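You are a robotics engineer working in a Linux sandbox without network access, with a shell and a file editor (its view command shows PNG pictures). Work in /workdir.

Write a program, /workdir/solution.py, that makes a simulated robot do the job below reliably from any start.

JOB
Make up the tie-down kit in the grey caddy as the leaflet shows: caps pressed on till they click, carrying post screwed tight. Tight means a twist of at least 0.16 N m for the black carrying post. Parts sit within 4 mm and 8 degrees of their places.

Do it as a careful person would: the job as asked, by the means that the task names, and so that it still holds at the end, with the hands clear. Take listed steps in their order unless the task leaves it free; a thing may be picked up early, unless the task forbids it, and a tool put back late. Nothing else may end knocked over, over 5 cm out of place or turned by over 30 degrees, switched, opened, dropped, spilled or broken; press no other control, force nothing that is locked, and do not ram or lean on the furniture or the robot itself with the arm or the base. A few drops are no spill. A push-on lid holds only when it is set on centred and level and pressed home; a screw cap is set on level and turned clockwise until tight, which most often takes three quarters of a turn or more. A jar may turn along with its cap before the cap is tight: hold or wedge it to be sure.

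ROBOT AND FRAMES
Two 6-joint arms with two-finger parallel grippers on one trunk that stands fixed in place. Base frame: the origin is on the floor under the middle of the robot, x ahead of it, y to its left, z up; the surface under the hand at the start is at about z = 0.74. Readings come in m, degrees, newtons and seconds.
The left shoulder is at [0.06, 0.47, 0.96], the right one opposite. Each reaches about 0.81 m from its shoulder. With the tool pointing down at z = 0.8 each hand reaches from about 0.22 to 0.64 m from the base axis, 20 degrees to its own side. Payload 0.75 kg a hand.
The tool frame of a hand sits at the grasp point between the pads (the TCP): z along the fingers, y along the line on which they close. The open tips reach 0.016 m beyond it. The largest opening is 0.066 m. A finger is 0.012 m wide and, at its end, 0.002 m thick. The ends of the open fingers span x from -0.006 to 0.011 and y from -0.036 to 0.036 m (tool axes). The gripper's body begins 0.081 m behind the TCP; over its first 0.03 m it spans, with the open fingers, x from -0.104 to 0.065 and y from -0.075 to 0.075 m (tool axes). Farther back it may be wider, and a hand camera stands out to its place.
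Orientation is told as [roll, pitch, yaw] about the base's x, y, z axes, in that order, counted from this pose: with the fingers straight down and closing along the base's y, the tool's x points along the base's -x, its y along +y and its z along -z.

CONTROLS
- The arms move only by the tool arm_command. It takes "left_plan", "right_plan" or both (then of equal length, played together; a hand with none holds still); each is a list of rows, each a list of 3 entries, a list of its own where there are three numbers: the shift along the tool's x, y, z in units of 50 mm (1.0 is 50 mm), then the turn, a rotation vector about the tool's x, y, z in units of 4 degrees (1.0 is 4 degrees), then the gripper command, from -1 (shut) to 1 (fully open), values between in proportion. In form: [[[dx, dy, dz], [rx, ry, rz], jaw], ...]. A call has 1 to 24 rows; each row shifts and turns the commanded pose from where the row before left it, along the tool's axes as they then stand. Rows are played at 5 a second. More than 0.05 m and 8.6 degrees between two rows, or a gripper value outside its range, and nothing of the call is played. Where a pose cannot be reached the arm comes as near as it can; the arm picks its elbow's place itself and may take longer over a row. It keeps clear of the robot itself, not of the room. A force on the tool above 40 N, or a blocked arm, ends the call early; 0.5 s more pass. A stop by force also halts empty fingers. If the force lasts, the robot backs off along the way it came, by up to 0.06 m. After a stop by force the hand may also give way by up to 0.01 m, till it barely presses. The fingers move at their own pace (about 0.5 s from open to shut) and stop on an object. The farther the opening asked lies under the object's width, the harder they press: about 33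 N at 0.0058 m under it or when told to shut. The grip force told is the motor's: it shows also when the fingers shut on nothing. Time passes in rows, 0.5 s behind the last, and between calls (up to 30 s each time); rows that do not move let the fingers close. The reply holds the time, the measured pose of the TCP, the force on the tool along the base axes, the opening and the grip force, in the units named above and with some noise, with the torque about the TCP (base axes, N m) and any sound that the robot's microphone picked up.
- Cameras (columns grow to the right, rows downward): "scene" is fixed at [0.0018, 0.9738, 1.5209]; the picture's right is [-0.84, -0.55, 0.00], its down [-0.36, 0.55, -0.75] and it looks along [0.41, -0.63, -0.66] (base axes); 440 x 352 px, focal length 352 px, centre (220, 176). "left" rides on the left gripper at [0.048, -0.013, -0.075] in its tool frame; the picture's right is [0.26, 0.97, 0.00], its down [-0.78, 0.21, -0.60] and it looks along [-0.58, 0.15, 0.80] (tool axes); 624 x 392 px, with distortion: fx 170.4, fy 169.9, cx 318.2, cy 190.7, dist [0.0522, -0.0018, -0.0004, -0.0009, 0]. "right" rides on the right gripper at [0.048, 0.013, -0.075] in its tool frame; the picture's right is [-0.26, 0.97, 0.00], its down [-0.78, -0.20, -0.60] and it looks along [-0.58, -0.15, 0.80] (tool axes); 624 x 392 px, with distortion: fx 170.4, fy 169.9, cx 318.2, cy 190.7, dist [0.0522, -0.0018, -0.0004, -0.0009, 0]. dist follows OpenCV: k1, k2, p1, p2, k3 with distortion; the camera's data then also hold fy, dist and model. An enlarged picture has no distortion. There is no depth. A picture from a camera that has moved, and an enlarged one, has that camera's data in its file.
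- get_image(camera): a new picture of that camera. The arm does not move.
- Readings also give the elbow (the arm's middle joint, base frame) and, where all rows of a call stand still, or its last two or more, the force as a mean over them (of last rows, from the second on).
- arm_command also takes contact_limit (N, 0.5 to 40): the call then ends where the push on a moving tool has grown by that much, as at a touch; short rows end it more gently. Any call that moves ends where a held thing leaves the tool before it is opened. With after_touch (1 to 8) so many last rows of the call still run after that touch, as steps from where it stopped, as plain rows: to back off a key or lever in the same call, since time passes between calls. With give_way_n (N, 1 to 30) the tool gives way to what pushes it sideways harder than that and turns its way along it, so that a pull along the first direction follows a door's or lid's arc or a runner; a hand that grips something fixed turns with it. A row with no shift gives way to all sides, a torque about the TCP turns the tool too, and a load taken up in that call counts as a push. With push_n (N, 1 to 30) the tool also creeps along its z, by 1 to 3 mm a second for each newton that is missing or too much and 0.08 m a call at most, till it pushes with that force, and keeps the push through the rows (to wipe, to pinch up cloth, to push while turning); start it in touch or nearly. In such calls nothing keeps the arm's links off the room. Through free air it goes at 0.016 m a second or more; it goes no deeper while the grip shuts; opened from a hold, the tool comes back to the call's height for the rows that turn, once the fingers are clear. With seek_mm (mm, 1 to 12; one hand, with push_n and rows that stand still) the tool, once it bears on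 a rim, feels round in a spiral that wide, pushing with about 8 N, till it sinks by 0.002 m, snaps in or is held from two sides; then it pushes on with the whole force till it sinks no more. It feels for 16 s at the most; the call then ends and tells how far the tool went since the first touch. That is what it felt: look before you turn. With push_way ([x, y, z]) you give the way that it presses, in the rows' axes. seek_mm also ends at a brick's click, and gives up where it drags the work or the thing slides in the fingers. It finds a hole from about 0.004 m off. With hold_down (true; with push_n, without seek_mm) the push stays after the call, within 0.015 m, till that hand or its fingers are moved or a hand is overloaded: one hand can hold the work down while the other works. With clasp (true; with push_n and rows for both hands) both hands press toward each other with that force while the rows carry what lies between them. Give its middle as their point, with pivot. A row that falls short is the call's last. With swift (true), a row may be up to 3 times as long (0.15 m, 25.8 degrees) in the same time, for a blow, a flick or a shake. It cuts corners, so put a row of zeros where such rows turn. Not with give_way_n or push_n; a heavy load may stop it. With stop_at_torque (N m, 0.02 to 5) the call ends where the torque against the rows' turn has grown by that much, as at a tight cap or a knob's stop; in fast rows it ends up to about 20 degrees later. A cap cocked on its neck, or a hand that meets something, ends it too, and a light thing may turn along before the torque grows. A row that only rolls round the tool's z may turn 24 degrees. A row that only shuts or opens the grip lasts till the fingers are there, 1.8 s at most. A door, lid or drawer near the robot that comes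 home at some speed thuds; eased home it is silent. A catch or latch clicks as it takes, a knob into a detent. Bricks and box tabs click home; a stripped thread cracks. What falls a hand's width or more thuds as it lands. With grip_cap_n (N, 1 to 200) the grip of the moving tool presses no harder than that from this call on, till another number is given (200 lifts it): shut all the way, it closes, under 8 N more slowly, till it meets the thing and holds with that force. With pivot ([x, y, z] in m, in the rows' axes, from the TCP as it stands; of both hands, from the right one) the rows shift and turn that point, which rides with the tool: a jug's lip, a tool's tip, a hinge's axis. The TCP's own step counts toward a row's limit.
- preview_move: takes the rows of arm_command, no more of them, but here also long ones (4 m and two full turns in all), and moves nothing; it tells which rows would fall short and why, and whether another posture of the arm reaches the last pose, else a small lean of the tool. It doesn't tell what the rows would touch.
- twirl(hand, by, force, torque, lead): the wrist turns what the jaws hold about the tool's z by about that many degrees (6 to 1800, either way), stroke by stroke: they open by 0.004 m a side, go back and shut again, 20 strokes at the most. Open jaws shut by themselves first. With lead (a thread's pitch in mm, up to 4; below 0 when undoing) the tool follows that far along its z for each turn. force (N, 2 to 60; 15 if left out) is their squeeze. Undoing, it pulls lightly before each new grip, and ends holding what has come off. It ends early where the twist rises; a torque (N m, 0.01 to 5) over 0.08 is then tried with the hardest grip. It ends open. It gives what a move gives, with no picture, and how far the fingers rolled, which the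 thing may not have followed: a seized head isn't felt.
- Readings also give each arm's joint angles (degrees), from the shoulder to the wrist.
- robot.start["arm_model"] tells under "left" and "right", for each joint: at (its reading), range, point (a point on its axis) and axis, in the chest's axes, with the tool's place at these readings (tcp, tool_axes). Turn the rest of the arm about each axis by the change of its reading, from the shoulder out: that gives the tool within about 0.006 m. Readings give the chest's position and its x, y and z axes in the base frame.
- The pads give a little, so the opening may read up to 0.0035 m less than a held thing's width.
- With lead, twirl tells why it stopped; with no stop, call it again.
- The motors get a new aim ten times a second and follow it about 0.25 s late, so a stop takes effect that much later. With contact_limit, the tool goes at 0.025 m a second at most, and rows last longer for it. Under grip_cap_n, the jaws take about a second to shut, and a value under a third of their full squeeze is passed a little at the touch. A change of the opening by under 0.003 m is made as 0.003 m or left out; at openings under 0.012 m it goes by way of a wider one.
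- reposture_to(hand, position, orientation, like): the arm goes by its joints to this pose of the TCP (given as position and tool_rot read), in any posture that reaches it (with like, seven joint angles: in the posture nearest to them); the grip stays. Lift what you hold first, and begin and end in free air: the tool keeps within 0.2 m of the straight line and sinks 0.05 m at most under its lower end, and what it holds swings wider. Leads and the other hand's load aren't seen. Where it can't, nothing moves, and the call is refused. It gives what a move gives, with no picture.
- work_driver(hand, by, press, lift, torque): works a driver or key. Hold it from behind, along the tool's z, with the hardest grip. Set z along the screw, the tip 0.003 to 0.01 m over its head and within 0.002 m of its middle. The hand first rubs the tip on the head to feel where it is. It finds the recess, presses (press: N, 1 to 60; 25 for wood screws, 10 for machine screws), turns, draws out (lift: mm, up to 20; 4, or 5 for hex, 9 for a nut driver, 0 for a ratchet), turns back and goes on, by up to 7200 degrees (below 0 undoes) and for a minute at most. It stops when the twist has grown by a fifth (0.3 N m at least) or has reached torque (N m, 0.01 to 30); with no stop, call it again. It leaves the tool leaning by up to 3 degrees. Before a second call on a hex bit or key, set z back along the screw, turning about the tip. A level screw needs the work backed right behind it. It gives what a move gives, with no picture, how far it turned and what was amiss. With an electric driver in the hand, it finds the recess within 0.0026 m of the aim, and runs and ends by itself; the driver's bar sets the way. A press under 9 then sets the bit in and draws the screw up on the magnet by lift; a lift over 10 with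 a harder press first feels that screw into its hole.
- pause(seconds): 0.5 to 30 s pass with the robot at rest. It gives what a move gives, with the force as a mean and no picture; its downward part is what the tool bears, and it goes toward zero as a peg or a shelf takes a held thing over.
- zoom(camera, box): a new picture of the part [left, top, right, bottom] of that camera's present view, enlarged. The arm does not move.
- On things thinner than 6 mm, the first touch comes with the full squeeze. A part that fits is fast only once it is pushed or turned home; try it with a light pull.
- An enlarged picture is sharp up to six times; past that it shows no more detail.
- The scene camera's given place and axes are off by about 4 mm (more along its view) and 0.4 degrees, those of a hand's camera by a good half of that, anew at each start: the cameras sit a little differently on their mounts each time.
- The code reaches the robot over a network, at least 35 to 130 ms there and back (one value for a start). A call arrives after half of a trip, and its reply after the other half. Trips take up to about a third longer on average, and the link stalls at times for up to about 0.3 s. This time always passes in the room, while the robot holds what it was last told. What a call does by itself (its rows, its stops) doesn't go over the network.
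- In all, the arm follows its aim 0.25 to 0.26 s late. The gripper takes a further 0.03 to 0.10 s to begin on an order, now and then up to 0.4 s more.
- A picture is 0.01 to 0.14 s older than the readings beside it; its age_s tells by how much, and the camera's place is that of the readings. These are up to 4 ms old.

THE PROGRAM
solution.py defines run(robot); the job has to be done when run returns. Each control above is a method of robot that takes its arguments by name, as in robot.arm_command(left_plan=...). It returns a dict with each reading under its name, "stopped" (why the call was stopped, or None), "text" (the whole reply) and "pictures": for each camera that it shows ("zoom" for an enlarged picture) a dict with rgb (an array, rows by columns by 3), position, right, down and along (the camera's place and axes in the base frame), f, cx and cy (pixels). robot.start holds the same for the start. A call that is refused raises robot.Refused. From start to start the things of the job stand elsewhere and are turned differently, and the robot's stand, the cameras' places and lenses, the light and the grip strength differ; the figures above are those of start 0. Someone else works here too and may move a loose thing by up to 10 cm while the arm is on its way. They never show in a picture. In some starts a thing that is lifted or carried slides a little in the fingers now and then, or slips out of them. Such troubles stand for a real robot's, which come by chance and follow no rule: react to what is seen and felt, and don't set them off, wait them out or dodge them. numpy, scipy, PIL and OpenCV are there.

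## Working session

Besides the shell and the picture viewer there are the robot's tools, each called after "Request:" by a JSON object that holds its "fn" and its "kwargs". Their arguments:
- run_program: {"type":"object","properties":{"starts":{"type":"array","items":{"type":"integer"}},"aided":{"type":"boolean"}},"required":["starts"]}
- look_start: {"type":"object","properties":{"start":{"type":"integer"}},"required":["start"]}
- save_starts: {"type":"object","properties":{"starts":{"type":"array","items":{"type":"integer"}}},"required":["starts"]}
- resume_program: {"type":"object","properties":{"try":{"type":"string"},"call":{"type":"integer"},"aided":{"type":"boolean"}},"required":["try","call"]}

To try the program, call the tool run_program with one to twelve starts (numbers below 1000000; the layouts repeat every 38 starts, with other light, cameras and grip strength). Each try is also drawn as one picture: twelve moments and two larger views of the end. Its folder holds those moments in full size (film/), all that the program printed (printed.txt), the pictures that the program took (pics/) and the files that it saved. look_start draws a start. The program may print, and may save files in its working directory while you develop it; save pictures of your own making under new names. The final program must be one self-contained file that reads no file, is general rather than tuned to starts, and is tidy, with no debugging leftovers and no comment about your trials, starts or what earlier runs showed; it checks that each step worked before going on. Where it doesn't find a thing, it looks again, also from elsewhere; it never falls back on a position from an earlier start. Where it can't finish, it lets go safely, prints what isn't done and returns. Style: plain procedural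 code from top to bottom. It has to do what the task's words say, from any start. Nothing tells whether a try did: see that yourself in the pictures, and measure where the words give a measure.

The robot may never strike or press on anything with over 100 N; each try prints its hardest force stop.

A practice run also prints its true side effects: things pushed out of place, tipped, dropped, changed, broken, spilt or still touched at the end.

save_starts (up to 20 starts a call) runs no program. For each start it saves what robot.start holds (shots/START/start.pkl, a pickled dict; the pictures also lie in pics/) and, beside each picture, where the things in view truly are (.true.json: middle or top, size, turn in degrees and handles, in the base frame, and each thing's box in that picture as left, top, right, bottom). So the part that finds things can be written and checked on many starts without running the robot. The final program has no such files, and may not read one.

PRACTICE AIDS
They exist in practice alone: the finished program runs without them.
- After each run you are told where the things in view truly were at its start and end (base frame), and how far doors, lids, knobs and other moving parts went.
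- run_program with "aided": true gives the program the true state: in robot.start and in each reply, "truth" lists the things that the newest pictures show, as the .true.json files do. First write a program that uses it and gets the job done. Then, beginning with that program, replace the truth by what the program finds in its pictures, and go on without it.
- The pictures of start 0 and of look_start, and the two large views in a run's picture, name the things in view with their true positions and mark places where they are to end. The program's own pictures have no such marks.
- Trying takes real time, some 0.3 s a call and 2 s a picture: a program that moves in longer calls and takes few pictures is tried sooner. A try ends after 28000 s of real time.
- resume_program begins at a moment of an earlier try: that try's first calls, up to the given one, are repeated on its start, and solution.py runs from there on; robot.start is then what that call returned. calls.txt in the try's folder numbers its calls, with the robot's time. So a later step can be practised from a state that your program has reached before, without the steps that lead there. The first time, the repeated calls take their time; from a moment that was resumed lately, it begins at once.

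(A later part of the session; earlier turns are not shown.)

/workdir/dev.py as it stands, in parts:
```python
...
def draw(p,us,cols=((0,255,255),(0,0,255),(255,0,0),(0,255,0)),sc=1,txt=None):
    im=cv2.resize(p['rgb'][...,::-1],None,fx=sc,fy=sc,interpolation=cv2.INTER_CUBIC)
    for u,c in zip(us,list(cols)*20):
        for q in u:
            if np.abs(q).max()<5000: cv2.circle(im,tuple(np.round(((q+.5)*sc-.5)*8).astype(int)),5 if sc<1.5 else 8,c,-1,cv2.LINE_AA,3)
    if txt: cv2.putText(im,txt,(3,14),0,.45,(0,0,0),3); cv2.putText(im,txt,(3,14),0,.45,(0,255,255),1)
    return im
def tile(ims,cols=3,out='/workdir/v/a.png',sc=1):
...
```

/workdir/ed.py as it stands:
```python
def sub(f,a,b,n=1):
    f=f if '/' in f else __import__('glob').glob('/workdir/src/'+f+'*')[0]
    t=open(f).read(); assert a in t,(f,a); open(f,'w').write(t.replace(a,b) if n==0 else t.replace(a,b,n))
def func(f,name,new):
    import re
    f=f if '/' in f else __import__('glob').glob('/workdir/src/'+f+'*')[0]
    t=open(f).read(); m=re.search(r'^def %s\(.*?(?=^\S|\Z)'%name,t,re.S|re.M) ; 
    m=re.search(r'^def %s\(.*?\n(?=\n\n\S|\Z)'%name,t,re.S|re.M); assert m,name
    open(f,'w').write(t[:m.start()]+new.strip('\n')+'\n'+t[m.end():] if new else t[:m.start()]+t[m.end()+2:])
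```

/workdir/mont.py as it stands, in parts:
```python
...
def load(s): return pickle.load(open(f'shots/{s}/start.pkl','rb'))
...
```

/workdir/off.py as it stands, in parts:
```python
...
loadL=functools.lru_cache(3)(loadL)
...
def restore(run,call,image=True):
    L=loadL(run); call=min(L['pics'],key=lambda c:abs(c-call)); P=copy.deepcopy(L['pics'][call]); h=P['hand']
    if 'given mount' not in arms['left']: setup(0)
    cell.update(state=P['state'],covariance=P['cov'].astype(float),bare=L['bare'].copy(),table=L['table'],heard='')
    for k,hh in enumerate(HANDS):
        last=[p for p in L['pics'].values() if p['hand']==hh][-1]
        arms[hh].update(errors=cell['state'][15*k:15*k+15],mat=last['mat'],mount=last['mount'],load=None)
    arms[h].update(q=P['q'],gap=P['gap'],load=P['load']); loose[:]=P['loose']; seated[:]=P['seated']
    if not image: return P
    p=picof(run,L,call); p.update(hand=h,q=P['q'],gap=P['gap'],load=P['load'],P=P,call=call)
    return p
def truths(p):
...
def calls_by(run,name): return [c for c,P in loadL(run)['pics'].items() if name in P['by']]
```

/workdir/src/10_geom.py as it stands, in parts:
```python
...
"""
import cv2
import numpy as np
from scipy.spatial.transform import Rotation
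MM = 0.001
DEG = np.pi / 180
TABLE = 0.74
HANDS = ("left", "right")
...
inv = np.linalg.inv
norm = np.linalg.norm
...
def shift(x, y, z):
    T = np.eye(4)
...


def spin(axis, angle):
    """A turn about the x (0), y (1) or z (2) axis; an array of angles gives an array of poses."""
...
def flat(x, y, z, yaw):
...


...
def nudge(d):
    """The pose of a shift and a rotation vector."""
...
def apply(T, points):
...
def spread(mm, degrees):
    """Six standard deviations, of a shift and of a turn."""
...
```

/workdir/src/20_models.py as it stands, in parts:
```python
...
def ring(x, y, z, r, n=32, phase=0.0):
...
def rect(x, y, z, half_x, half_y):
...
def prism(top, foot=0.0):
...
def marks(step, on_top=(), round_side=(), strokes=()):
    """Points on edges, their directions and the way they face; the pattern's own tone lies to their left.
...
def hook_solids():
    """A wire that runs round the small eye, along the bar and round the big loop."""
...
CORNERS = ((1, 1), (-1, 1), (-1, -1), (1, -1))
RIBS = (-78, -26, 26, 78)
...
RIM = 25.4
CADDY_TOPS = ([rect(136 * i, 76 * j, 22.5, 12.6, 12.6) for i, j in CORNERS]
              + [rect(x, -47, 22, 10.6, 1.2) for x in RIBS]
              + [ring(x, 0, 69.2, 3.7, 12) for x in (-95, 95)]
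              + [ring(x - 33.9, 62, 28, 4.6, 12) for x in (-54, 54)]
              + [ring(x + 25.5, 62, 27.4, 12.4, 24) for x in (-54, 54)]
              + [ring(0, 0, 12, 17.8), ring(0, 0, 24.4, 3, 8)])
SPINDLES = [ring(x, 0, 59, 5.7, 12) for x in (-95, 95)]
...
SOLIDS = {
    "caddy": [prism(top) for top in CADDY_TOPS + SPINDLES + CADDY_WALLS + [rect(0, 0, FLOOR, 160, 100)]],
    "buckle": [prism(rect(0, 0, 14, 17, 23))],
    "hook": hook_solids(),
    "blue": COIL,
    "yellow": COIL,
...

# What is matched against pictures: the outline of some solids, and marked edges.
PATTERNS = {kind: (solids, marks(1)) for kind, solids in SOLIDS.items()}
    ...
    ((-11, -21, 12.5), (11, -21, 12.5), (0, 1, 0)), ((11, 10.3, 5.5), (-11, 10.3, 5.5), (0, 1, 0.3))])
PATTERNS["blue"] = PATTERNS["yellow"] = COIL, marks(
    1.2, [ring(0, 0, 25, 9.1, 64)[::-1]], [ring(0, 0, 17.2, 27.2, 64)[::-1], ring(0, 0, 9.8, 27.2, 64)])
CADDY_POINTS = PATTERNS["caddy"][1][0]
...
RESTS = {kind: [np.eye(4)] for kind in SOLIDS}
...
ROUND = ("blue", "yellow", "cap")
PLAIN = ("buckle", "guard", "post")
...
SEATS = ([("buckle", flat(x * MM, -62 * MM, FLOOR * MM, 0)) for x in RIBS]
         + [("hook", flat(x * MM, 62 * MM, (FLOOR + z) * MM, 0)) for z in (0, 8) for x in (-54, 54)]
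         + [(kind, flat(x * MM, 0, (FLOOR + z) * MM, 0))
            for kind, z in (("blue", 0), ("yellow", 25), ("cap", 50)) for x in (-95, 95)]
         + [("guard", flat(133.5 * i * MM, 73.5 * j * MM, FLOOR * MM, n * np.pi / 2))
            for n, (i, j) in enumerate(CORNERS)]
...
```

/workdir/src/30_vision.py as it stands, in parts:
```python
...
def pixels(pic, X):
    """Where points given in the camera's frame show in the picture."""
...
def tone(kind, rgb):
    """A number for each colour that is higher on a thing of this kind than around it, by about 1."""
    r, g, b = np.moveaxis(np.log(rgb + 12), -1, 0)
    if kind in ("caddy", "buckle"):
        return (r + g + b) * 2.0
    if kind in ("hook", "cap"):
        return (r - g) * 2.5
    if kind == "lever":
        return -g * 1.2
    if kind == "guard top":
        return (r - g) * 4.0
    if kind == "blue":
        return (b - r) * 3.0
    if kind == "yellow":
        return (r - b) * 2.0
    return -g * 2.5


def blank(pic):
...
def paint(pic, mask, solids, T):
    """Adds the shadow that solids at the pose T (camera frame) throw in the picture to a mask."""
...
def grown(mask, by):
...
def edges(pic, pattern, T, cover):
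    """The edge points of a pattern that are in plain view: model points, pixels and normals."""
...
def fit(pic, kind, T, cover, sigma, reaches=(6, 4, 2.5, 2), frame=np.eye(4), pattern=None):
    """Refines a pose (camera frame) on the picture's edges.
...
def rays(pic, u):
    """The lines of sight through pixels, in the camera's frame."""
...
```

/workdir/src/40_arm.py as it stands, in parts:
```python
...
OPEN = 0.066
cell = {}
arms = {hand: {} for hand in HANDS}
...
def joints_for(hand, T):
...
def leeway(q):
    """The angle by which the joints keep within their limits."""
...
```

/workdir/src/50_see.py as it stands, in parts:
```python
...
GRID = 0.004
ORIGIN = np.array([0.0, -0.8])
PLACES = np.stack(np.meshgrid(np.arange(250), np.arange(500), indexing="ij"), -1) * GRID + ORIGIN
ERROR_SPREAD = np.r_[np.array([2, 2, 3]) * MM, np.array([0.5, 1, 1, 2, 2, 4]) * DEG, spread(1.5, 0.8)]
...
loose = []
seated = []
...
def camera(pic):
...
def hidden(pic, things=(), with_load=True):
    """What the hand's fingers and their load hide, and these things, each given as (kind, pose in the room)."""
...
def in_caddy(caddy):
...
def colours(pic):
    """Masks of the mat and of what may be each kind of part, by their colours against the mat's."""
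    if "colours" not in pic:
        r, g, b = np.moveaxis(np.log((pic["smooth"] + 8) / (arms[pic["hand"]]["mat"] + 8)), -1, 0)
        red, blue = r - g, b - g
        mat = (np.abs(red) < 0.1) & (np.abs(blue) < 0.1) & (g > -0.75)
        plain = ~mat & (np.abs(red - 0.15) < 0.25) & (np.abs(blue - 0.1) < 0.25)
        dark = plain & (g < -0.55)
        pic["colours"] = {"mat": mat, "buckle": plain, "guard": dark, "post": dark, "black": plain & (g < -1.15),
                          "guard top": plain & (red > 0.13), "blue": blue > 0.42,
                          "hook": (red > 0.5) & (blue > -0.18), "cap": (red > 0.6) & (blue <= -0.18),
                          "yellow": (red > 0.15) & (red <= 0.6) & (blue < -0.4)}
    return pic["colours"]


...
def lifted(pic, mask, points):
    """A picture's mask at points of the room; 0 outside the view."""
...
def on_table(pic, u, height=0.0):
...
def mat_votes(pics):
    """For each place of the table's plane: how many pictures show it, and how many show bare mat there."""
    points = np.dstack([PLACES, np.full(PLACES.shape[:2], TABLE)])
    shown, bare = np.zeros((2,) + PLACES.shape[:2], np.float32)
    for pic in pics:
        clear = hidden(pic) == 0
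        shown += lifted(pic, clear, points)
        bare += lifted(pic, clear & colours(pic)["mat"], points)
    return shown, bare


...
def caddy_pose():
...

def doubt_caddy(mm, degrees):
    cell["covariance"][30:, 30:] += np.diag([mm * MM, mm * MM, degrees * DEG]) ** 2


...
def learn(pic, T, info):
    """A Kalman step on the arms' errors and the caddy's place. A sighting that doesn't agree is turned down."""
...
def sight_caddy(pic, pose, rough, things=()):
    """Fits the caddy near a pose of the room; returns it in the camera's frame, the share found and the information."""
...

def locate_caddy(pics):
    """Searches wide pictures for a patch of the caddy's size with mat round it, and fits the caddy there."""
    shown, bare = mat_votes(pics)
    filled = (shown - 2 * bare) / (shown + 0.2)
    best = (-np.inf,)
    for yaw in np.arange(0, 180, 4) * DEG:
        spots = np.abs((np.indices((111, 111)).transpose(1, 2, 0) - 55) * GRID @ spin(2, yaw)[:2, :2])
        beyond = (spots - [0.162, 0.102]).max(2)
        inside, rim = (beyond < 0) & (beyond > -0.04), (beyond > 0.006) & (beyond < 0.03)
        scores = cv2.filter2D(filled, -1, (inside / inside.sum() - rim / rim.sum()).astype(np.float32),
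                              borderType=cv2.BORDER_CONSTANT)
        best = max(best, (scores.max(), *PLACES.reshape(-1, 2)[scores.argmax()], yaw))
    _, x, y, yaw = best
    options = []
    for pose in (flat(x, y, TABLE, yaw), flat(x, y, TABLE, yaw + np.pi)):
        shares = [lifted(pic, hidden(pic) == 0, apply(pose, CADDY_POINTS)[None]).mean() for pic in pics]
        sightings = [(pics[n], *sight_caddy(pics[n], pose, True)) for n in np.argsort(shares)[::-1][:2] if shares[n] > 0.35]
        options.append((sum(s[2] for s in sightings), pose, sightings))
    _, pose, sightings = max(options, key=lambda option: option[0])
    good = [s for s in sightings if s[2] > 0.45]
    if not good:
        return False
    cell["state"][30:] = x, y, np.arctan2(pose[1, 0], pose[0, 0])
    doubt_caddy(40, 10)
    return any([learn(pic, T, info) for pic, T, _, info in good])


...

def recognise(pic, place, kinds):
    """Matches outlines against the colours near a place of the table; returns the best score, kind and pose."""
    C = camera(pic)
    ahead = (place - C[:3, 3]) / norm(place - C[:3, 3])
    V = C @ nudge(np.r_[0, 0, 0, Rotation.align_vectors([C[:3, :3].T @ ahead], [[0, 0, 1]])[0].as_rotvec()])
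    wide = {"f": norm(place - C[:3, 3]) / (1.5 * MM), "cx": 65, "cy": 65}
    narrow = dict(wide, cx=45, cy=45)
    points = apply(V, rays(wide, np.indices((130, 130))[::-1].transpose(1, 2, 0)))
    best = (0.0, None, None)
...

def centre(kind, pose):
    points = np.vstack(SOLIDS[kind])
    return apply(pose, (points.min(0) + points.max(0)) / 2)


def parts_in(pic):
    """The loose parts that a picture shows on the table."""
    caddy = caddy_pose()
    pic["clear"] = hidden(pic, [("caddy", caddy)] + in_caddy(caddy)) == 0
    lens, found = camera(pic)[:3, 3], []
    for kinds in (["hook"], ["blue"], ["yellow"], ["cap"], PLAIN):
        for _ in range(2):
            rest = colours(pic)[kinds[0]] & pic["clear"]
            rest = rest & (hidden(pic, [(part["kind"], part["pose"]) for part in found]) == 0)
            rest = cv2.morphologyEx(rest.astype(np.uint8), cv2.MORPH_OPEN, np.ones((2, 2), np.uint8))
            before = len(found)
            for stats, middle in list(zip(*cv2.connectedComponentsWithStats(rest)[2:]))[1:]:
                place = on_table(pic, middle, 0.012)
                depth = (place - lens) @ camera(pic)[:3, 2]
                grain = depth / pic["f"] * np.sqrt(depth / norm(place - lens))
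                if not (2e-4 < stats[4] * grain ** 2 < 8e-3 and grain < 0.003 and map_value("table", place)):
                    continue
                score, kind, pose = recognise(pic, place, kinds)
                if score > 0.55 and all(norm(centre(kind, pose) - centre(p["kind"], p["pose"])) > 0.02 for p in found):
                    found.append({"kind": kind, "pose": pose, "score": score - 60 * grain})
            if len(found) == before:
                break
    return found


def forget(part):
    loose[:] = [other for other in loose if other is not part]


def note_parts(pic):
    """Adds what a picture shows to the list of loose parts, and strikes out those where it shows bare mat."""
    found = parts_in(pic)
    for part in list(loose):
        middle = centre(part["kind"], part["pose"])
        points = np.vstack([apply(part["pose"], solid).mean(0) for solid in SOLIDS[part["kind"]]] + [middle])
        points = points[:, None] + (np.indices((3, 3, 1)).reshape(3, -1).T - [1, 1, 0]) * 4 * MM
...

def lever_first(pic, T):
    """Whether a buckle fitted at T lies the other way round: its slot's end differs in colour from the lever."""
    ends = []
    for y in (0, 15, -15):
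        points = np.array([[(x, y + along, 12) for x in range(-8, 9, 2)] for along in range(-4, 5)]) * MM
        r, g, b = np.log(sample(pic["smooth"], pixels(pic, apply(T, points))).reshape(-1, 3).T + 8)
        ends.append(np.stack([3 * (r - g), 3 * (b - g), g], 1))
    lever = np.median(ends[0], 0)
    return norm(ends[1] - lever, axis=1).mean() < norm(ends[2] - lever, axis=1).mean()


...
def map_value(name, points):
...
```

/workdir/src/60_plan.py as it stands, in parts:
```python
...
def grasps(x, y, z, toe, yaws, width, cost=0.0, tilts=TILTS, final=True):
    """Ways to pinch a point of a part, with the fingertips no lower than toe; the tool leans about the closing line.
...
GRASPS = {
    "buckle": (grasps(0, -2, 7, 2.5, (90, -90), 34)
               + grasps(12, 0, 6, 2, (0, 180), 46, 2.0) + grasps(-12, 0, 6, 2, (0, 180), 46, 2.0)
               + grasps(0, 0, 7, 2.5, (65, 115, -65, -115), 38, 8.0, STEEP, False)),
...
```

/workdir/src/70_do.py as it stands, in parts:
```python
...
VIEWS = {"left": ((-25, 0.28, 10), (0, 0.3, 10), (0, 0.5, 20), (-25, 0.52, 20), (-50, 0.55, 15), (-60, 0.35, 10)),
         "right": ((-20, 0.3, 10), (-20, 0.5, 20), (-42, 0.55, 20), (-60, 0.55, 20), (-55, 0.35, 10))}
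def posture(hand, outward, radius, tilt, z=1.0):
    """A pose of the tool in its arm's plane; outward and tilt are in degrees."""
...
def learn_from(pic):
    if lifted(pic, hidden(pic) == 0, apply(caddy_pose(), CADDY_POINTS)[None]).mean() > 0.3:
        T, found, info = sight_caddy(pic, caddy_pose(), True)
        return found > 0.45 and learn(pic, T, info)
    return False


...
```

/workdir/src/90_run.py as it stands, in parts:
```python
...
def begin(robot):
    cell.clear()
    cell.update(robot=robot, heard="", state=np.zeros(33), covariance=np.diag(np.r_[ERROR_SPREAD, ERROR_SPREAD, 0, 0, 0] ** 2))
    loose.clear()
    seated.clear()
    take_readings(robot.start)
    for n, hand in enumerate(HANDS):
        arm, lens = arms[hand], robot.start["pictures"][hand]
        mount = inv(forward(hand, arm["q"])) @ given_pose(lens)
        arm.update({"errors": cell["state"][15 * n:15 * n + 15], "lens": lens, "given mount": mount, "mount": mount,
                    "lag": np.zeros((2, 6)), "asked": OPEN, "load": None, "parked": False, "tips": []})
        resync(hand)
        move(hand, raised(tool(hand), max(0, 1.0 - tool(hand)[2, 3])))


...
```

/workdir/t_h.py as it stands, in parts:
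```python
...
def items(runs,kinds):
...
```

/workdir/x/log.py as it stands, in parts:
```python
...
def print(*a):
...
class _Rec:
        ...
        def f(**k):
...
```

View /workdir/v/a.png

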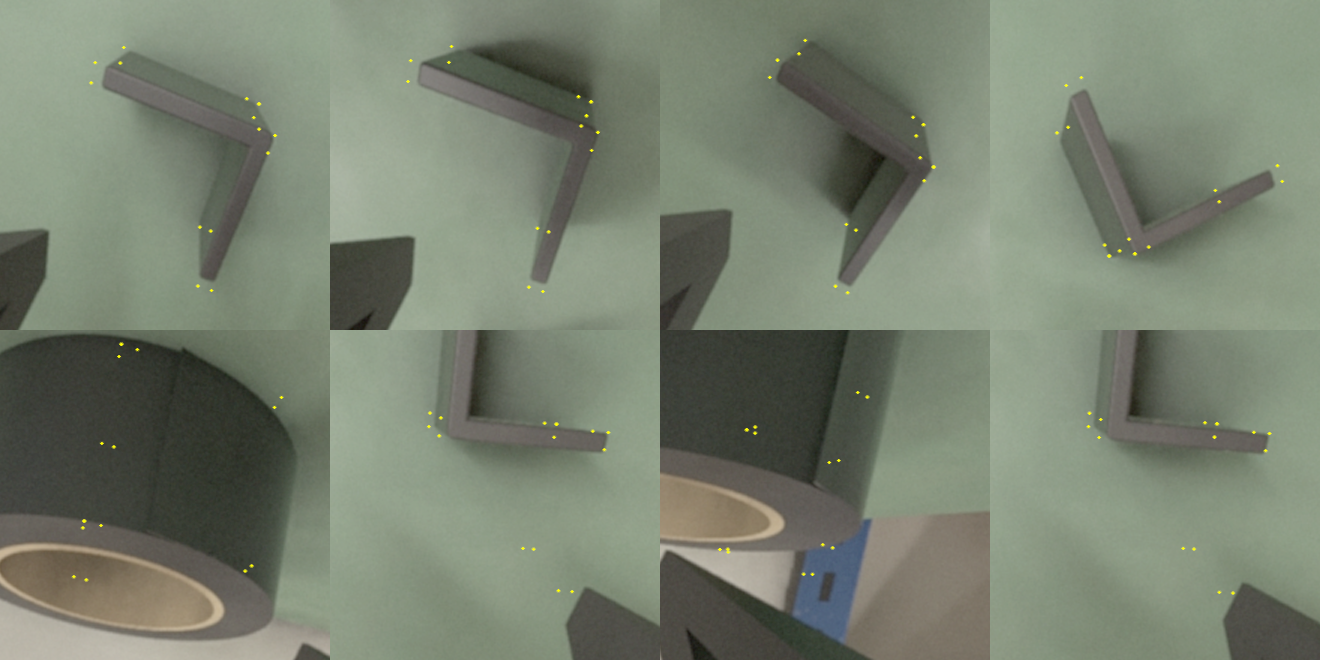

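```bash
cd /workdir && cat > t3.py <<'EOF'
exec(open('t_h.py').read())
D,first=pickle.load(open('v/D_buckle.pkl','rb')); prev=None
for run,c,W,t in D:
    P=loadL(run)['pics'][c]; load=P['load']; tl=W@inv(P['mount']); X=tl@load['taken']; e=(centre('buckle',X)-t[1])/MM
    y=tl[:3,1]; x=np.cross(y,[0,0,1])
    new=prev is None or not np.allclose(prev,load['taken']); prev=load['taken']
    if new: print(); print(run[9:],c,end=': ')
    print('%.0f,%.0f,%.0f,t%.0f'%(e@x,e@y,e[2],np.arccos(min(1,X[2,2]))/DEG-t[3]),end=' | ')
EOF
python3 t3.py | cut -c1-170
```

```text
0 85: 1,-0,-2,t0 | 1,-1,-1,t-1 | 1,1,-1,t-0 | 
0 128: 2,-0,-1,t0 | 
0 363: 5,-0,11,t2 | 
12 85: 1,0,0,t0 | 1,-0,0,t1 | 0,1,1,t1 | 
12 135: 1,-0,2,t-1 | 2,-1,1,t-1 | 1,0,3,t-0 | 
15 89: 1,1,-2,t0 | 2,-0,-2,t1 | 1,1,-1,t-0 | 
15 116: 2,0,-0,t-1 | 2,-0,0,t-1 | 2,1,-0,t-1 | 
15 199: 3,-1,-0,t0 | 2,0,-0,t-0 | 3,0,-0,t-1 | 2,0,-1,t-5 | 2,-0,-1,t4 | 2,-0,-2,t3 | 1,1,-1,t7 | 1,1,-1,t8 | 1,0,-2,t9 | 2,0,-1,t-9 | 2,1,-1,t-9 | 
21 117: 1,-1,-1,t-1 | 0,-0,-1,t-1 | 1,-2,-3,t-11 | 1,-1,-3,t-11 | 1,-1,-3,t-13 | 1,-0,-3,t-12 | 1,-1,-3,t-13 | 
21 175: 2,-0,-1,t-1 | 1,-0,2,t-2 | 1,-1,2,t3 | 1,-1,3,t2 | 0,-2,3,t3 | 0,-1,2,t3 | 0,-2,4,t3 | 1,-1,2,t3 | 1,-1,2,t3 | 2,-1,2,t1 | 
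25 81: 1,1,-2,t0 | 
25 201: 1,-0,3,t-2 | 1,-1,4,t2 | 1,0,4,t4 | 1,-0,5,t4 | 1,-0,4,t5 | 1,-1,4,t5 | 1,-1,4,t7 | 1,-0,4,t6 | 0,-1,5,t8 | 0,-1,5,t9 | 1,-1,4,t10 | 1,-0,5,t11 | 1,-1,4,t11 | 1,-
25 306: 2,0,-2,t0 | 2,0,2,t-1 | 3,-1,1,t1 | 2,0,1,t2 | 3,-1,1,t4 | 3,-0,2,t4 | 3,-0,2,t5 | 2,-1,1,t6 | 2,-1,1,t5 | 2,-0,2,t7 | 3,-1,1,t8 | 2,-1,2,t9 | 3,-0,1,t10 | 2,-1,2
29 81: -0,-0,-1,t0 | 0,0,-0,t-0 | 0,0,-0,t-0 | 1,0,-1,t0 | 0,-0,-1,t2 | -0,0,-0,t2 | -0,0,-1,t2 | 0,1,-1,t1 | 1,0,-1,t2 | 0,-0,-1,t4 | 0,-0,-1,t2 | 0,0,-1,t5 | 1,0,-1,t4 
29 179: -0,-0,-1,t-1 | -1,0,-1,t1 | -0,-0,-1,t-0 | -0,1,-2,t1 | 1,0,-1,t0 | 0,-0,-1,t1 | -1,-0,-1,t1 | 0,-0,-2,t1 | -0,0,-1,t0 | 
29 253: 0,0,-1,t-0 | -0,-0,-1,t0 | -0,0,-1,t2 | 0,0,-1,t-2 | -0,-0,-1,t2 | -1,0,-1,t-0 | 0,-0,-1,t2 | -1,0,-1,t0 | 0,-0,-1,t0 | -1,0,-1,t2 | -0,-0,-1,t1 | 0,-0,-1,t4 | -0
```

```bash
cd /workdir && cp -r src src_bak1 && python3 - <<'EOF'
from ed import *
# ---- models
sub('20','''    "hook": hook_solids(),''','''    "lever": [prism(rect(0, -4, 12.5, 13, 17), 4)],
    "hook": hook_solids(),''')
sub('20','''CADDY_TOPS = ([rect(136 * i, 76 * j, 22.5, 12.6, 12.6) for i, j in CORNERS]
              + [rect(x, -47, 22, 10.6, 1.2) for x in RIBS]
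              + [ring(x, 0, 69.2, 3.7, 12) for x in (-95, 95)]
              + [ring(x - 33.9, 62, 28, 4.6, 12) for x in (-54, 54)]
              + [ring(x + 25.5, 62, 27.4, 12.4, 24) for x in (-54, 54)]
              + [ring(0, 0, 12, 17.8), ring(0, 0, 24.4, 3, 8)])''','''RIBS_AND_PEGS = ([rect(x, -47, 22, 10.6, 1.2) for x in RIBS]
                 + [ring(x - 33.9, 62, 28, 4.6, 12) for x in (-54, 54)]
                 + [ring(x + 25.5, 62, 27.4, 12.4, 24) for x in (-54, 54)])
CADDY_TOPS = (RIBS_AND_PEGS + [rect(136 * i, 76 * j, 22.5, 12.6, 12.6) for i, j in CORNERS]
              + [ring(x, 0, 69.2, 3.7, 12) for x in (-95, 95)] + [ring(0, 0, 12, 17.8), ring(0, 0, 24.4, 3, 8)])''')
sub('20','''PATTERNS["blue"] =''','''PATTERNS["guard"] = SOLIDS["guard"], marks(0.8, [np.array(
    [(21, 21, 45), (-21, 21, 45), (-21, 17, 45), (17, 17, 45), (17, -21, 45), (21, -21, 45)]) * MM])
PATTERNS["blue"] =''')
sub('30','''    if kind == "blue":''','''    if kind == "guard":
        return (r - g) * 4.0 - g * 1.5
    if kind == "blue":''')
# ---- which way round the caddy stands
func('50','locate_caddy','''
def locate_caddy(pics):
    """Searches wide pictures for a patch of the caddy's size with mat round it, and fits the caddy there."""
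    shown, bare = mat_votes(pics)
    filled = (shown - 2 * bare) / (shown + 0.2)
    best = (-np.inf,)
    for yaw in cell["state"][32] + np.arange(-88, 92, 4) * DEG:
        spots = np.abs((np.indices((111, 111)).transpose(1, 2, 0) - 55) * GRID @ spin(2, yaw)[:2, :2])
        beyond = (spots - [0.162, 0.102]).max(2)
        inside, rim = (beyond < 0) & (beyond > -0.04), (beyond > 0.006) & (beyond < 0.03)
        scores = cv2.filter2D(filled, -1, (inside / inside.sum() - rim / rim.sum()).astype(np.float32),
                              borderType=cv2.BORDER_CONSTANT)
        best = max(best, (scores.max(), *PLACES.reshape(-1, 2)[scores.argmax()], yaw))
    _, x, y, yaw = best
    pose = flat(x, y, TABLE, yaw)
    views = sorted(pics, key=lambda pic: -share_in_view(pic, pose))[:4]
    sightings = [(pic, *sight_caddy(pic, pose, True)) for pic in views if share_in_view(pic, pose) > 0.35]
    if not seated and sum(right_way_round(pic, T) for pic, T, _, _ in sightings) < 0:
        yaw += np.pi
        sightings = [(pic, *sight_caddy(pic, flat(x, y, TABLE, yaw), True)) for pic, _, _, _ in sightings]
    good = [sighting for sighting in sightings if sighting[2] > 0.45]
    if good:
        cell["state"][30:] = x, y, yaw
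        doubt_caddy(40, 10)
    return any([learn(pic, T, info) for pic, T, _, info in good])
''')
sub('50','''def locate_caddy(''','''def share_in_view(pic, caddy):
    return lifted(pic, hidden(pic) == 0, apply(caddy, CADDY_POINTS)[None]).mean()


def right_way_round(pic, T):
    """By how much the ribs and pegs fit a picture better with the caddy at T (camera frame) than turned about."""
    pattern = [], marks(1.5, RIBS_AND_PEGS)
    found = [fit(pic, "caddy", pose, hidden(pic), spread(1, 0.3), (3, 2), pattern=pattern)[1] for pose in (T, T @ spin(2, np.pi))]
    return found[0] - found[1]


def locate_caddy(''')
sub('70','''    if lifted(pic, hidden(pic) == 0, apply(caddy_pose(), CADDY_POINTS)[None]).mean() > 0.3:''','''    if share_in_view(pic, caddy_pose()) > 0.3:''')
sub('60','''    "buckle": (grasps(0, -2, 7, 2.5, (90, -90), 34)
''','''    "buckle": (grasps(0, 11, 7, 2.5, (90, -90), 34) + grasps(0, -5, 7, 2.5, (90, -90), 34, 1.0)
''')
EOF
cat > t4.py <<'EOF'
exec(open('off.py').read())
def survey_pics(run):
    L=loadL(run); cs=[c for c in calls_by(run,'look_round') if L['pics'][c]['zoom']==1][:11]
    pics=[restore(run,c) for c in cs]
    last=min(c for c in L['pics'] if 'look_round' not in L['pics'][c]['by'] and 'calibrate' not in L['pics'][c]['by'])
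    restore(run,last,False); loose.clear(); seated.clear()
    return pics
if __name__=='__main__':
  _r=right_way_round
  def right_way_round(p,T):
    r=_r(p,T); print('%.2f'%r,end=' '); return r
  for run in sorted(f[5:] for f in glob.glob('runs/01[2-8]*')):
    if 'pics' not in loadL(run): continue
    pics=survey_pics(run); cell['state'][:]=0; cell['covariance']=np.diag(np.r_[ERROR_SPREAD,ERROR_SPREAD,0,0,0]**2); t0=time.time()
    ok=locate_caddy(pics); tr=[t for p in pics for t in truths(p) if t[0]=='caddy'][0]
    print(run,ok,cell['state'][30:]/[MM,MM,DEG],tr[1:3],'%.1fs'%(time.time()-t0))
EOF
python3 t4.py
```

```text
0.42 0.52 0.64 0.59 013_start0 True [451.19 261.89 -90.81] (array([0.45, 0.26, 0.78]), -91.0) 0.7s
0.39 0.54 0.69 0.60 013_start21 True [543.47  96.98 -79.71] (array([0.55, 0.09, 0.78]), -80.0) 0.7s
0.13 0.46 0.44 0.56 013_start7 True [495.11 289.12  89.22] (array([0.5 , 0.29, 0.78]), 89.0) 0.7s
0.41 0.52 0.65 0.59 014_start0 True [451.18 261.38 -90.9 ] (array([0.45, 0.26, 0.78]), -91.0) 0.7s
0.14 0.45 0.48 0.55 014_start7 True [494.93 289.45  89.29] (array([0.5 , 0.29, 0.78]), 89.0) 0.7sTraceback (most recent call last):
  File "/workdir/t4.py", line 13, in <module>
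    if 'pics' not in loadL(run): continue
                     ~~~~~^^^^^
  File "<string>", line 6, in loadL
FileNotFoundError: [Errno 2] No such file or directory: '/workdir/runs/015_start0/L.pkl'
```

```bash
cd /workdir && sed -i "s#for run in sorted(f\[5:\] for f in glob.glob('runs/01\[2-8\]\*')):#for run in sorted(f.split('/')[1] for f in glob.glob('runs/018*/L.pkl')):#" t4.py && python3 t4.py; grep -n "right_way_round\|share_in_view" src/* | cut -c1-100
```

```text
0.23 0.51 0.67 0.55 018_start0 True [450.65 263.59 -90.89] (array([0.45, 0.26, 0.78]), -91.0) 1.2s
0.49 0.51 0.53 0.80 018_start12 True [507.34 206.02 -89.23] (array([0.51, 0.2 , 0.78]), -90.0) 1.0s
-0.62 -0.76 -0.52 -0.44 018_start15 True [434.17 341.71 266.22] (array([0.43, 0.34, 0.78]), -94.0) 1.3s
0.40 0.52 0.68 0.60 018_start21 True [543.39  97.21 -79.64] (array([0.55, 0.09, 0.78]), -80.0) 1.0s
0.22 0.49 0.80 0.59 018_start25 True [498.14  33.59 -91.74] (array([0.5 , 0.04, 0.78]), -91.0) 1.0s
0.24 0.13 0.67 0.63 018_start29 True [546.73 313.5  -76.14] (array([0.53, 0.27, 0.78]), -89.0) 0.9s
src/50_see.py:173:def share_in_view(pic, caddy):
src/50_see.py:177:def right_way_round(pic, T):
src/50_see.py:198:    views = sorted(pics, key=lambda pic: -share_in_view(pic, pose))[:4]
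src/50_see.py:199:    sightings = [(pic, *sight_caddy(pic, pose, True)) for pic in views if share_in
src/50_see.py:200:    if not seated and sum(right_way_round(pic, T) for pic, T, _, _ in sightings) <
src/70_do.py:75:    if share_in_view(pic, caddy_pose()) > 0.3:
```

```bash
cd /workdir && python3 - <<'EOF'
from ed import *
func('50','recognise','''
def centre(kind, pose):
    return apply(pose, MIDDLES[kind])


def grounded(kind, pose):
    """A pose shifted so that the part's middle is over the origin and its lowest point at z = 0."""
    return shift(*-centre(kind, pose)[:2], -apply(pose, POINTS[kind])[:, 2].min()) @ pose


@cache
def lying(kind):
    """The poses in which a part may stand ready on a floor."""
    return [grounded(kind, spin(2, yaw * DEG) @ rest) for rest in RESTS[kind]
            for yaw in range(0, 180 if kind == "buckle" else 360, 360 if kind in ROUND + ("post",) and rest[2, 2] > 0.9 else 10)]


def match(pic, place, kind, poses, reach=20):
    """Lays a part's outline, for each of these poses on the table under a place, best on the colours near that place.

    Returns the scores, and for each pose the line of sight on which the place would then lie.
    """
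    C = camera(pic)
    ahead = (place - C[:3, 3]) / norm(place - C[:3, 3])
    V = C @ nudge(np.r_[0, 0, 0, Rotation.align_vectors([C[:3, :3].T @ ahead], [[0, 0, 1]])[0].as_rotvec()])
    narrow = {"f": norm(place - C[:3, 3]) / (1.5 * MM), "cx": 45, "cy": 45}
    points = apply(V, rays(narrow, np.indices((90 + 2 * reach,) * 2)[::-1].transpose(1, 2, 0) - reach))
    own = beside = lifted(pic, colours(pic)[kind] & pic["clear"], points)
    if kind in PLAIN and not map_value("caddy", place):
        beside = lifted(pic, ~colours(pic)["mat"] & pic["clear"], points)
    if kind == "buckle":
        own = own - 0.4 * lifted(pic, colours(pic)["black"] & pic["clear"], points)
    scores, sights = [], []
    for pose in poses:
        body = paint(narrow, np.zeros((90, 90), np.uint8), SOLIDS[kind], inv(V) @ shift(*place[:2], TABLE) @ pose)
        rim = grown(body, 4) - grown(body, 1)
        fits = (cv2.matchTemplate(own, body / np.float32(body.sum() + 1e-6), cv2.TM_CCORR)
                - cv2.matchTemplate(beside, rim / np.float32(rim.sum() + 1e-6), cv2.TM_CCORR))
        scores.append(fits.max())
        sights.append(np.unravel_index(fits.argmax(), fits.shape)[::-1])
    return np.array(scores), rays(narrow, np.array(sights) - reach + 44.5) @ V[:3, :3].T


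def recognise(pic, place, kinds, poses=None, reach=20):
    """The best score, kind and pose for what lies near a place of the table."""
    lens, found = camera(pic)[:3, 3], []
    for kind in kinds:
        scores, sights = match(pic, place, kind, poses or lying(kind), reach)
        best = scores.argmax()
        x, y, _ = lens + sights[best] * (place[2] - lens[2]) / sights[best, 2]
        found.append((scores[best], kind, shift(x, y, TABLE) @ (poses or lying(kind))[best]))
    return max(found, key=lambda result: result[0])


def recheck(pic, part, reach):
    """Matches a part again as it lies; returns the score and the pose."""
    place = centre(part["kind"], part["pose"])
    return recognise(pic, place, [part["kind"]], [shift(*-place[:2], -TABLE) @ part["pose"]], reach)[::2]
''')
t=open('src/50_see.py').read()
a=t.index('def centre(kind, pose):\n    points = np.vstack'); b=t.index('def lever_first')
t=t[:a]+'''def grain(pic, place):
    """The size of a pixel at a place."""
    sight = place - camera(pic)[:3, 3]
    depth = max(sight @ camera(pic)[:3, 2], 0.01)
    return depth / pic["f"] * np.sqrt(depth / norm(sight))


def patches(pic, kind, known):
    """The places on the table of patches in a kind's colour that the known parts don't explain."""
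    rest = colours(pic)[kind] & pic["clear"] & (hidden(pic, [(part["kind"], part["pose"]) for part in known]) == 0)
    rest = cv2.morphologyEx(rest.astype(np.uint8), cv2.MORPH_OPEN, np.ones((2, 2), np.uint8))
    found = [(stats[4], on_table(pic, middle, 0.012)) for stats, middle in zip(*cv2.connectedComponentsWithStats(rest)[2:])]
    return [place for area, place in found[1:]
            if 2e-4 < area * grain(pic, place) ** 2 < 8e-3 and grain(pic, place) < 0.003 and map_value("table", place)]


def gap_between(part, other):
    return norm(centre(part["kind"], part["pose"]) - centre(other["kind"], other["pose"]))


def parts_in(pic):
    """The loose parts that a picture seems to show on the table."""
    found = []
    for kinds in (["hook"], ["blue"], ["yellow"], ["cap"], PLAIN, PLAIN):
        for place in patches(pic, kinds[0], found):
            score, kind, pose = recognise(pic, place, kinds)
            part = {"kind": kind, "pose": pose, "score": score}
            if score > 0.5 and all(gap_between(part, other) > 0.02 for other in found):
                found.append(part)
    return found


def support(part, pics):
    """How well the pictures that show a part's place agree with it, the nearer ones first."""
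    place, weights, scores = centre(part["kind"], part["pose"]), [0.02], [part["score"]]
    for pic in pics:
        shown = lifted(pic, pic["clear"], apply(part["pose"], POINTS[part["kind"]])[None]).mean()
        if shown > 0.85 and grain(pic, place) < 0.003:
            weights.append((0.3 / norm(place - camera(pic)[:3, 3])) ** 4)
            scores.append(recheck(pic, part, 7)[0])
    doubts = sum(kind == part["kind"] and norm(place - there) < 0.03 for kind, there in cell["misses"])
    return np.average(scores, weights=weights) * 0.8 ** doubts


def overlap(part, other):
    """Whether two parts of much the same colour can't both be where they seem to be."""
    if part["kind"] != other["kind"] and not (part["kind"] in PLAIN and other["kind"] in PLAIN):
        return False
    hulls = [cv2.convexHull(apply(p["pose"], POINTS[p["kind"]])[:, :2].astype(np.float32) / MM) for p in (part, other)]
    shared = cv2.intersectConvexConvex(*hulls)[0] / min(map(cv2.contourArea, hulls))
    return shared > 0.3 or gap_between(part, other) < 0.033


def missing(kind):
    """How many parts of a kind are neither in the caddy, nor in a hand, nor known to lie somewhere."""
    known = [part["kind"] for part in loose] + [arms[hand]["load"]["kind"] for hand in HANDS if arms[hand]["load"]]
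    return sum(wanted == kind for wanted, _ in SEATS[len(seated):]) - known.count(kind)


def forget(part):
    loose[:] = [other for other in loose if other is not part]


def note_parts(pics):
    """Renews the list of loose parts with what these pictures show; it holds no more of a kind than the kit needs."""
    caddy = caddy_pose()
    for pic in pics:
        pic["clear"] = hidden(pic, [("caddy", caddy)] + in_caddy(caddy)) == 0
    candidates = [part for pic in pics for part in parts_in(pic)] + loose
    for part in candidates:
        part["score"] = support(part, pics)
    loose.clear()
    for part in sorted(candidates, key=lambda part: -part["score"]):
        if part["score"] > 0.35 and missing(part["kind"]) > 0 and not any(overlap(part, other) for other in loose):
            loose.append(part)


'''+t[b:]
open('src/50_see.py','w').write(t)
sub('20','''# What is matched against''','''POINTS = {kind: np.vstack(solids) for kind, solids in SOLIDS.items()}
MIDDLES = {kind: (points.min(0) + points.max(0)) / 2 for kind, points in POINTS.items()}

# What is matched against''')
sub('10','import cv2\n','from functools import cache\n\nimport cv2\n')
import re,glob
for f in glob.glob('src/[5-9]*'):
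    t=open(f).read(); t=re.sub(r'np\.vstack\(SOLIDS\[((?:[^\[\]]|\[[^\[\]]*\]|\[[^\[\]]*\]\[[^\[\]]*\])*)\]\)',r'POINTS[\1]',t); open(f,'w').write(t)
sub('50','''"guard": dark, "post": dark,''','''"guard": dark, "post": dark, "lever": dark,''')
sub('50','''if kind in PLAIN and not map_value("caddy", place):''','''if kind in PLAIN and not over_caddy(place):''')
sub('50','''def doubt_caddy(''','''def over_caddy(place, margin=0.0):
    return (np.abs(apply(inv(caddy_pose()), place)[..., :2]) < np.array([0.16, 0.1]) + margin).all(-1)


def doubt_caddy(''')
sub('70','''    for pic in pics:
        note_parts(pic)
''','''    note_parts(pics)
''')
sub('90','''        for pic in pics:
            note_parts(pic)
''','''        note_parts(pics)
''')
sub('90','heard="", ','heard="", misses=[], ')
sub('./off.py',"heard='')","heard='',misses=[])")
EOF
grep -n "vstack(SOLIDS" src/*; cat > t5.py <<'EOF'
exec(open('t4.py').read().split("if __name__")[0])
for run in sorted(f.split('/')[1] for f in glob.glob('runs/01[3478]*/L.pkl')):
    if 'pics' not in loadL(run) or run[:3]!='018' and not run.endswith('start7'): continue
    pics=survey_pics(run); t0=time.time(); note_parts(pics); tr={}
    for p in pics:
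        for t in truths(p): tr[t[0],round(t[1][0],2),round(t[1][1],2)]=t
    out=[]
    for p in sorted(loose,key=lambda p:p['kind']):
        c=centre(p['kind'],p['pose']); d=min([norm(t[1]-c) for t in tr.values() if t[0]==p['kind']]+[.999])
        out.append('%s%d:%.2f'%(p['kind'][:2],d/MM,p['score']) if d<.015 else '%s(%d,%d):%.2f'%(p['kind'][:2],*c[:2]/MM,p['score']))
    print(run,'%.0fs'%(time.time()-t0),len(loose),' '.join(out))
EOF
python3 t5.py
```

```text
013_start7 17s 19 bl8:0.75 bl9:0.71 bu6:0.85 bu(338,-124):0.77 bu6:0.73 bu6:0.68 ca(548,719):0.81 ca(446,513):0.78 gu6:0.84 gu8:0.81 gu2:0.78 gu6:0.74 ho8:0.86 ho7:0.85 ho8:0.80 ho8:0.79 po(292,123):0.76 ye11:0.72 ye10:0.70
014_start7 18s 19 bl7:0.75 bl9:0.72 bu6:0.85 bu(339,-122):0.77 bu5:0.72 bu3:0.70 ca(545,716):0.81 ca(444,511):0.77 gu7:0.85 gu7:0.80 gu2:0.78 gu6:0.74 ho8:0.86 ho7:0.85 ho6:0.81 ho8:0.79 po(291,124):0.74 ye9:0.73 ye7:0.68
018_start0 17s 18 bl5:0.75 bl3:0.74 bu2:0.90 bu6:0.83 bu(464,-269):0.76 bu8:0.73 ca(392,472):0.81 gu2:0.81 gu3:0.80 gu5:0.79 gu3:0.75 ho7:0.86 ho7:0.82 ho5:0.82 ho6:0.80 po(364,3):0.73 ye2:0.72 ye4:0.71
018_start12 16s 19 bl13:0.76 bl12:0.71 bu(320,-300):0.89 bu1:0.85 bu3:0.83 bu5:0.82 ca(610,434):0.80 ca(570,610):0.75 gu(684,673):0.77 gu11:0.74 gu10:0.69 gu(652,657):0.56 ho5:0.86 ho9:0.85 ho9:0.82 ho9:0.77 po(417,-203):0.69 ye12:0.70 ye10:0.68
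018_start15 19s 18 bl9:0.77 bl3:0.73 bu(254,-125):0.88 bu11:0.79 bu10:0.76 bu6:0.71 ca(612,470):0.81 ca(362,551):0.79 gu4:0.85 gu4:0.78 gu1:0.77 gu2:0.73 ho6:0.86 ho4:0.86 ho4:0.86 ho3:0.82 po(273,28):0.60 ye7:0.71
018_start21 19s 19 bl7:0.72 bl7:0.68 bu(337,-365):0.89 bu2:0.86 bu5:0.76 bu5:0.71 ca(408,405):0.80 ca(577,657):0.79 gu6:0.82 gu7:0.80 gu9:0.80 gu(453,619):0.63 ho4:0.89 ho5:0.88 ho5:0.88 ho4:0.88 po(327,-92):0.74 ye5:0.70 ye5:0.69
018_start25 18s 18 bl5:0.77 bl5:0.75 bu6:0.86 bu(298,-90):0.80 bu6:0.76 bu8:0.73 ca(301,113):0.77 ca(475,348):0.77 gu7:0.74 gu10:0.73 gu7:0.71 gu(505,527):0.63 ho9:0.86 ho10:0.85 ho8:0.84 ho10:0.82 ye6:0.76 ye10:0.73
018_start29 18s 19 bl6:0.75 bl9:0.73 bu4:0.86 bu5:0.79 bu5:0.78 bu(480,-235):0.69 ca(296,803):0.81 ca(674,373):0.80 gu6:0.84 gu8:0.80 gu7:0.80 gu13:0.77 ho4:0.89 ho7:0.87 ho8:0.82 ho5:0.78 po(351,101):0.79 ye7:0.71 ye7:0.70
```

```bash
cd /workdir && cat > t6.py <<'EOF'
exec(open('t4.py').read().split("if __name__")[0])
ims=[]
for run,kind,place in (('018_start0','cap',None),('018_start12','guard',(.67,.665)),('018_start15','yellow',None),('018_start21','guard',(.453,.619)),('018_start25','guard',(.505,.527)),('018_start25','post',None)):
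    pics=survey_pics(run); note_parts(pics); tr={}
    for p in pics:
        for t in truths(p):
            if t[0]==kind: tr[tuple(t[1][:2])]=t[2]
    print(run,kind,{tuple(int(v*1000) for v in k):v for k,v in tr.items()})
    if place is None:
        L=loadL(run); c=[(p['kind'],centre(p['kind'],p['pose'])[:2].round(3),round(p['score'],2)) for pic in pics for p in parts_in(pic) if p['kind']==kind]; print('  ',c)
        place={'cap':(.26,.4),'post':(.35,-.1)}.get(kind) or [k for k in tr if all(norm(centre(p['kind'],p['pose'])[:2]-k)>.02 for p in loose)][0]
    X=np.array([*place,.755])
    for p in sorted(pics,key=lambda p:grain(p,X)+1-lifted(p,hidden(p)==0,X[None,None])[0,0])[:3]:
        u=np.clip(pixels(p,apply(inv(camera(p)),X)).astype(int),[70,70],[554,318])
        im=draw(p,[edges(p,(SOLIDS[q['kind']],marks(1)),inv(camera(p))@q['pose'],blank(p))[1] for q in loose],cols=((0,255,255),),sc=2)
        ims.append(im[2*u[1]-140:2*u[1]+140,2*u[0]-140:2*u[0]+140])
tile(ims,6,sc=.9)
EOF
python3 t6.py
```

```text
018_start0 cap {}
   [('cap', array([0.39, 0.47]), np.float32(0.8)), ('cap', array([0.39, 0.47]), np.float32(0.81))]
018_start12 guard {(698, 665): 9.0, (310, 718): 105.0, (335, 517): 13.0, (445, 523): -52.0}
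018_start15 yellow {(273, 562): 180.0, (520, 553): -99.0}
   [('yellow', array([0.53, 0.56]), np.float32(0.71)), ('yellow', array([0.52, 0.56]), np.float32(0.71))]
018_start21 guard {(342, 333): 95.0, (480, 646): -20.0, (553, 510): 109.0, (377, 512): 178.0}
018_start25 guard {(423, 265): 142.0, (243, 393): 121.0, (533, 551): 27.0, (369, 545): -39.0}
018_start25 post {}
   []
```

View /workdir/v/a.png

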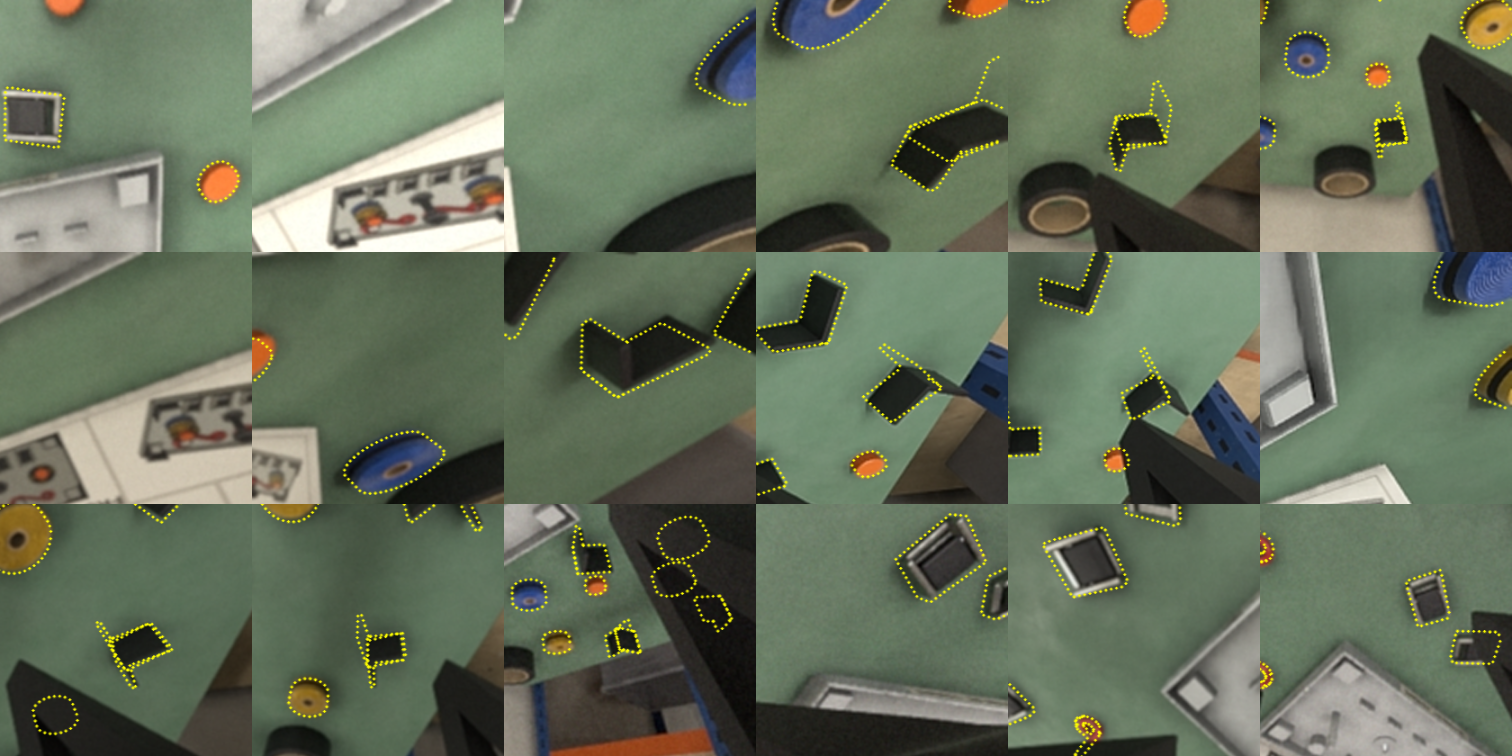

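```bash
cd /workdir && cat > t7.py <<'EOF'
exec(open('off.py').read())
import json
p0=restore('018_start0',calls_by('018_start0','look_round')[0]); cell['state'][:]=0
pts=[]
for s in range(38):
    for t in json.load(open(f'shots/{s}/pics/000_scene.true.json'))['things']:
        if 'caddy' not in t['name']: pts.append(t['centre'][:2])
pts=np.array(pts); print(pts.min(0),pts.max(0))
X=np.dstack([PLACES,np.full(PLACES.shape[:2],TABLE+.012)])
def cover(h,v):
    q=joints_for(h,posture(h,*v[:3])@spin(2,(v[3] if len(v)>3 else 0)*DEG)); p=dict(p0,hand=h,q=q,gap=OPEN,load=None)
    if leeway(q)<3*DEG: print('limit',h,v,q/DEG)
    m=lifted(p,hidden(p)==0,X)>.5; C=camera(p); s=X-C[:3,3]; d=np.maximum(s@C[:3,2],.01); g=d/p['f']*np.sqrt(d/norm(s,axis=2))
    m=cv2.erode(m.astype(np.uint8),cv2.getStructuringElement(cv2.MORPH_ELLIPSE,(17,17)))>0
    return m&(g<.0026)&(norm(s,axis=2)<.5)
def show(V):
    n=sum(cover(h,v).astype(int) for h in V for v in V[h])
    im=np.array([[0,0,0],[0,0,200],[0,200,200],[0,200,0],[200,200,0]],np.uint8)[np.minimum(n,4)]
    im=cv2.resize(im,None,fx=2,fy=2,interpolation=0)
    for x,y in pts: cv2.circle(im,(int((y+.8)*500),int(x*500)),2,(255,255,255),-1)
    i=np.round((pts-ORIGIN)/GRID).astype(int); print(np.bincount(n[i[:,0],i[:,1]]))
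    return im[::-1,::-1][50:450,100:900]
if __name__=='__main__':
  tile([show(VIEWS),show({"left": ((-25,.28,10),(-20,.22,-10,-90),(0,.24,0,90),(5,.3,10,60),(0,.5,20,45),(0,.5,20),(-25,.52,20),(-50,.55,15),(-60,.35,10)),
  "right":((-20,.22,-10,90),(-20,.3,10),(-20,.5,20),(-42,.55,20),(-60,.55,20),(-55,.35,10),(-50,.3,0,-90))})],1)
EOF
python3 t7.py
```

```text
[ 0.2  -0.47] [0.79 0.88]
[ 60 141 183  87  60  37   2]
[ 34  65 140 158  96  54  21   2]
```

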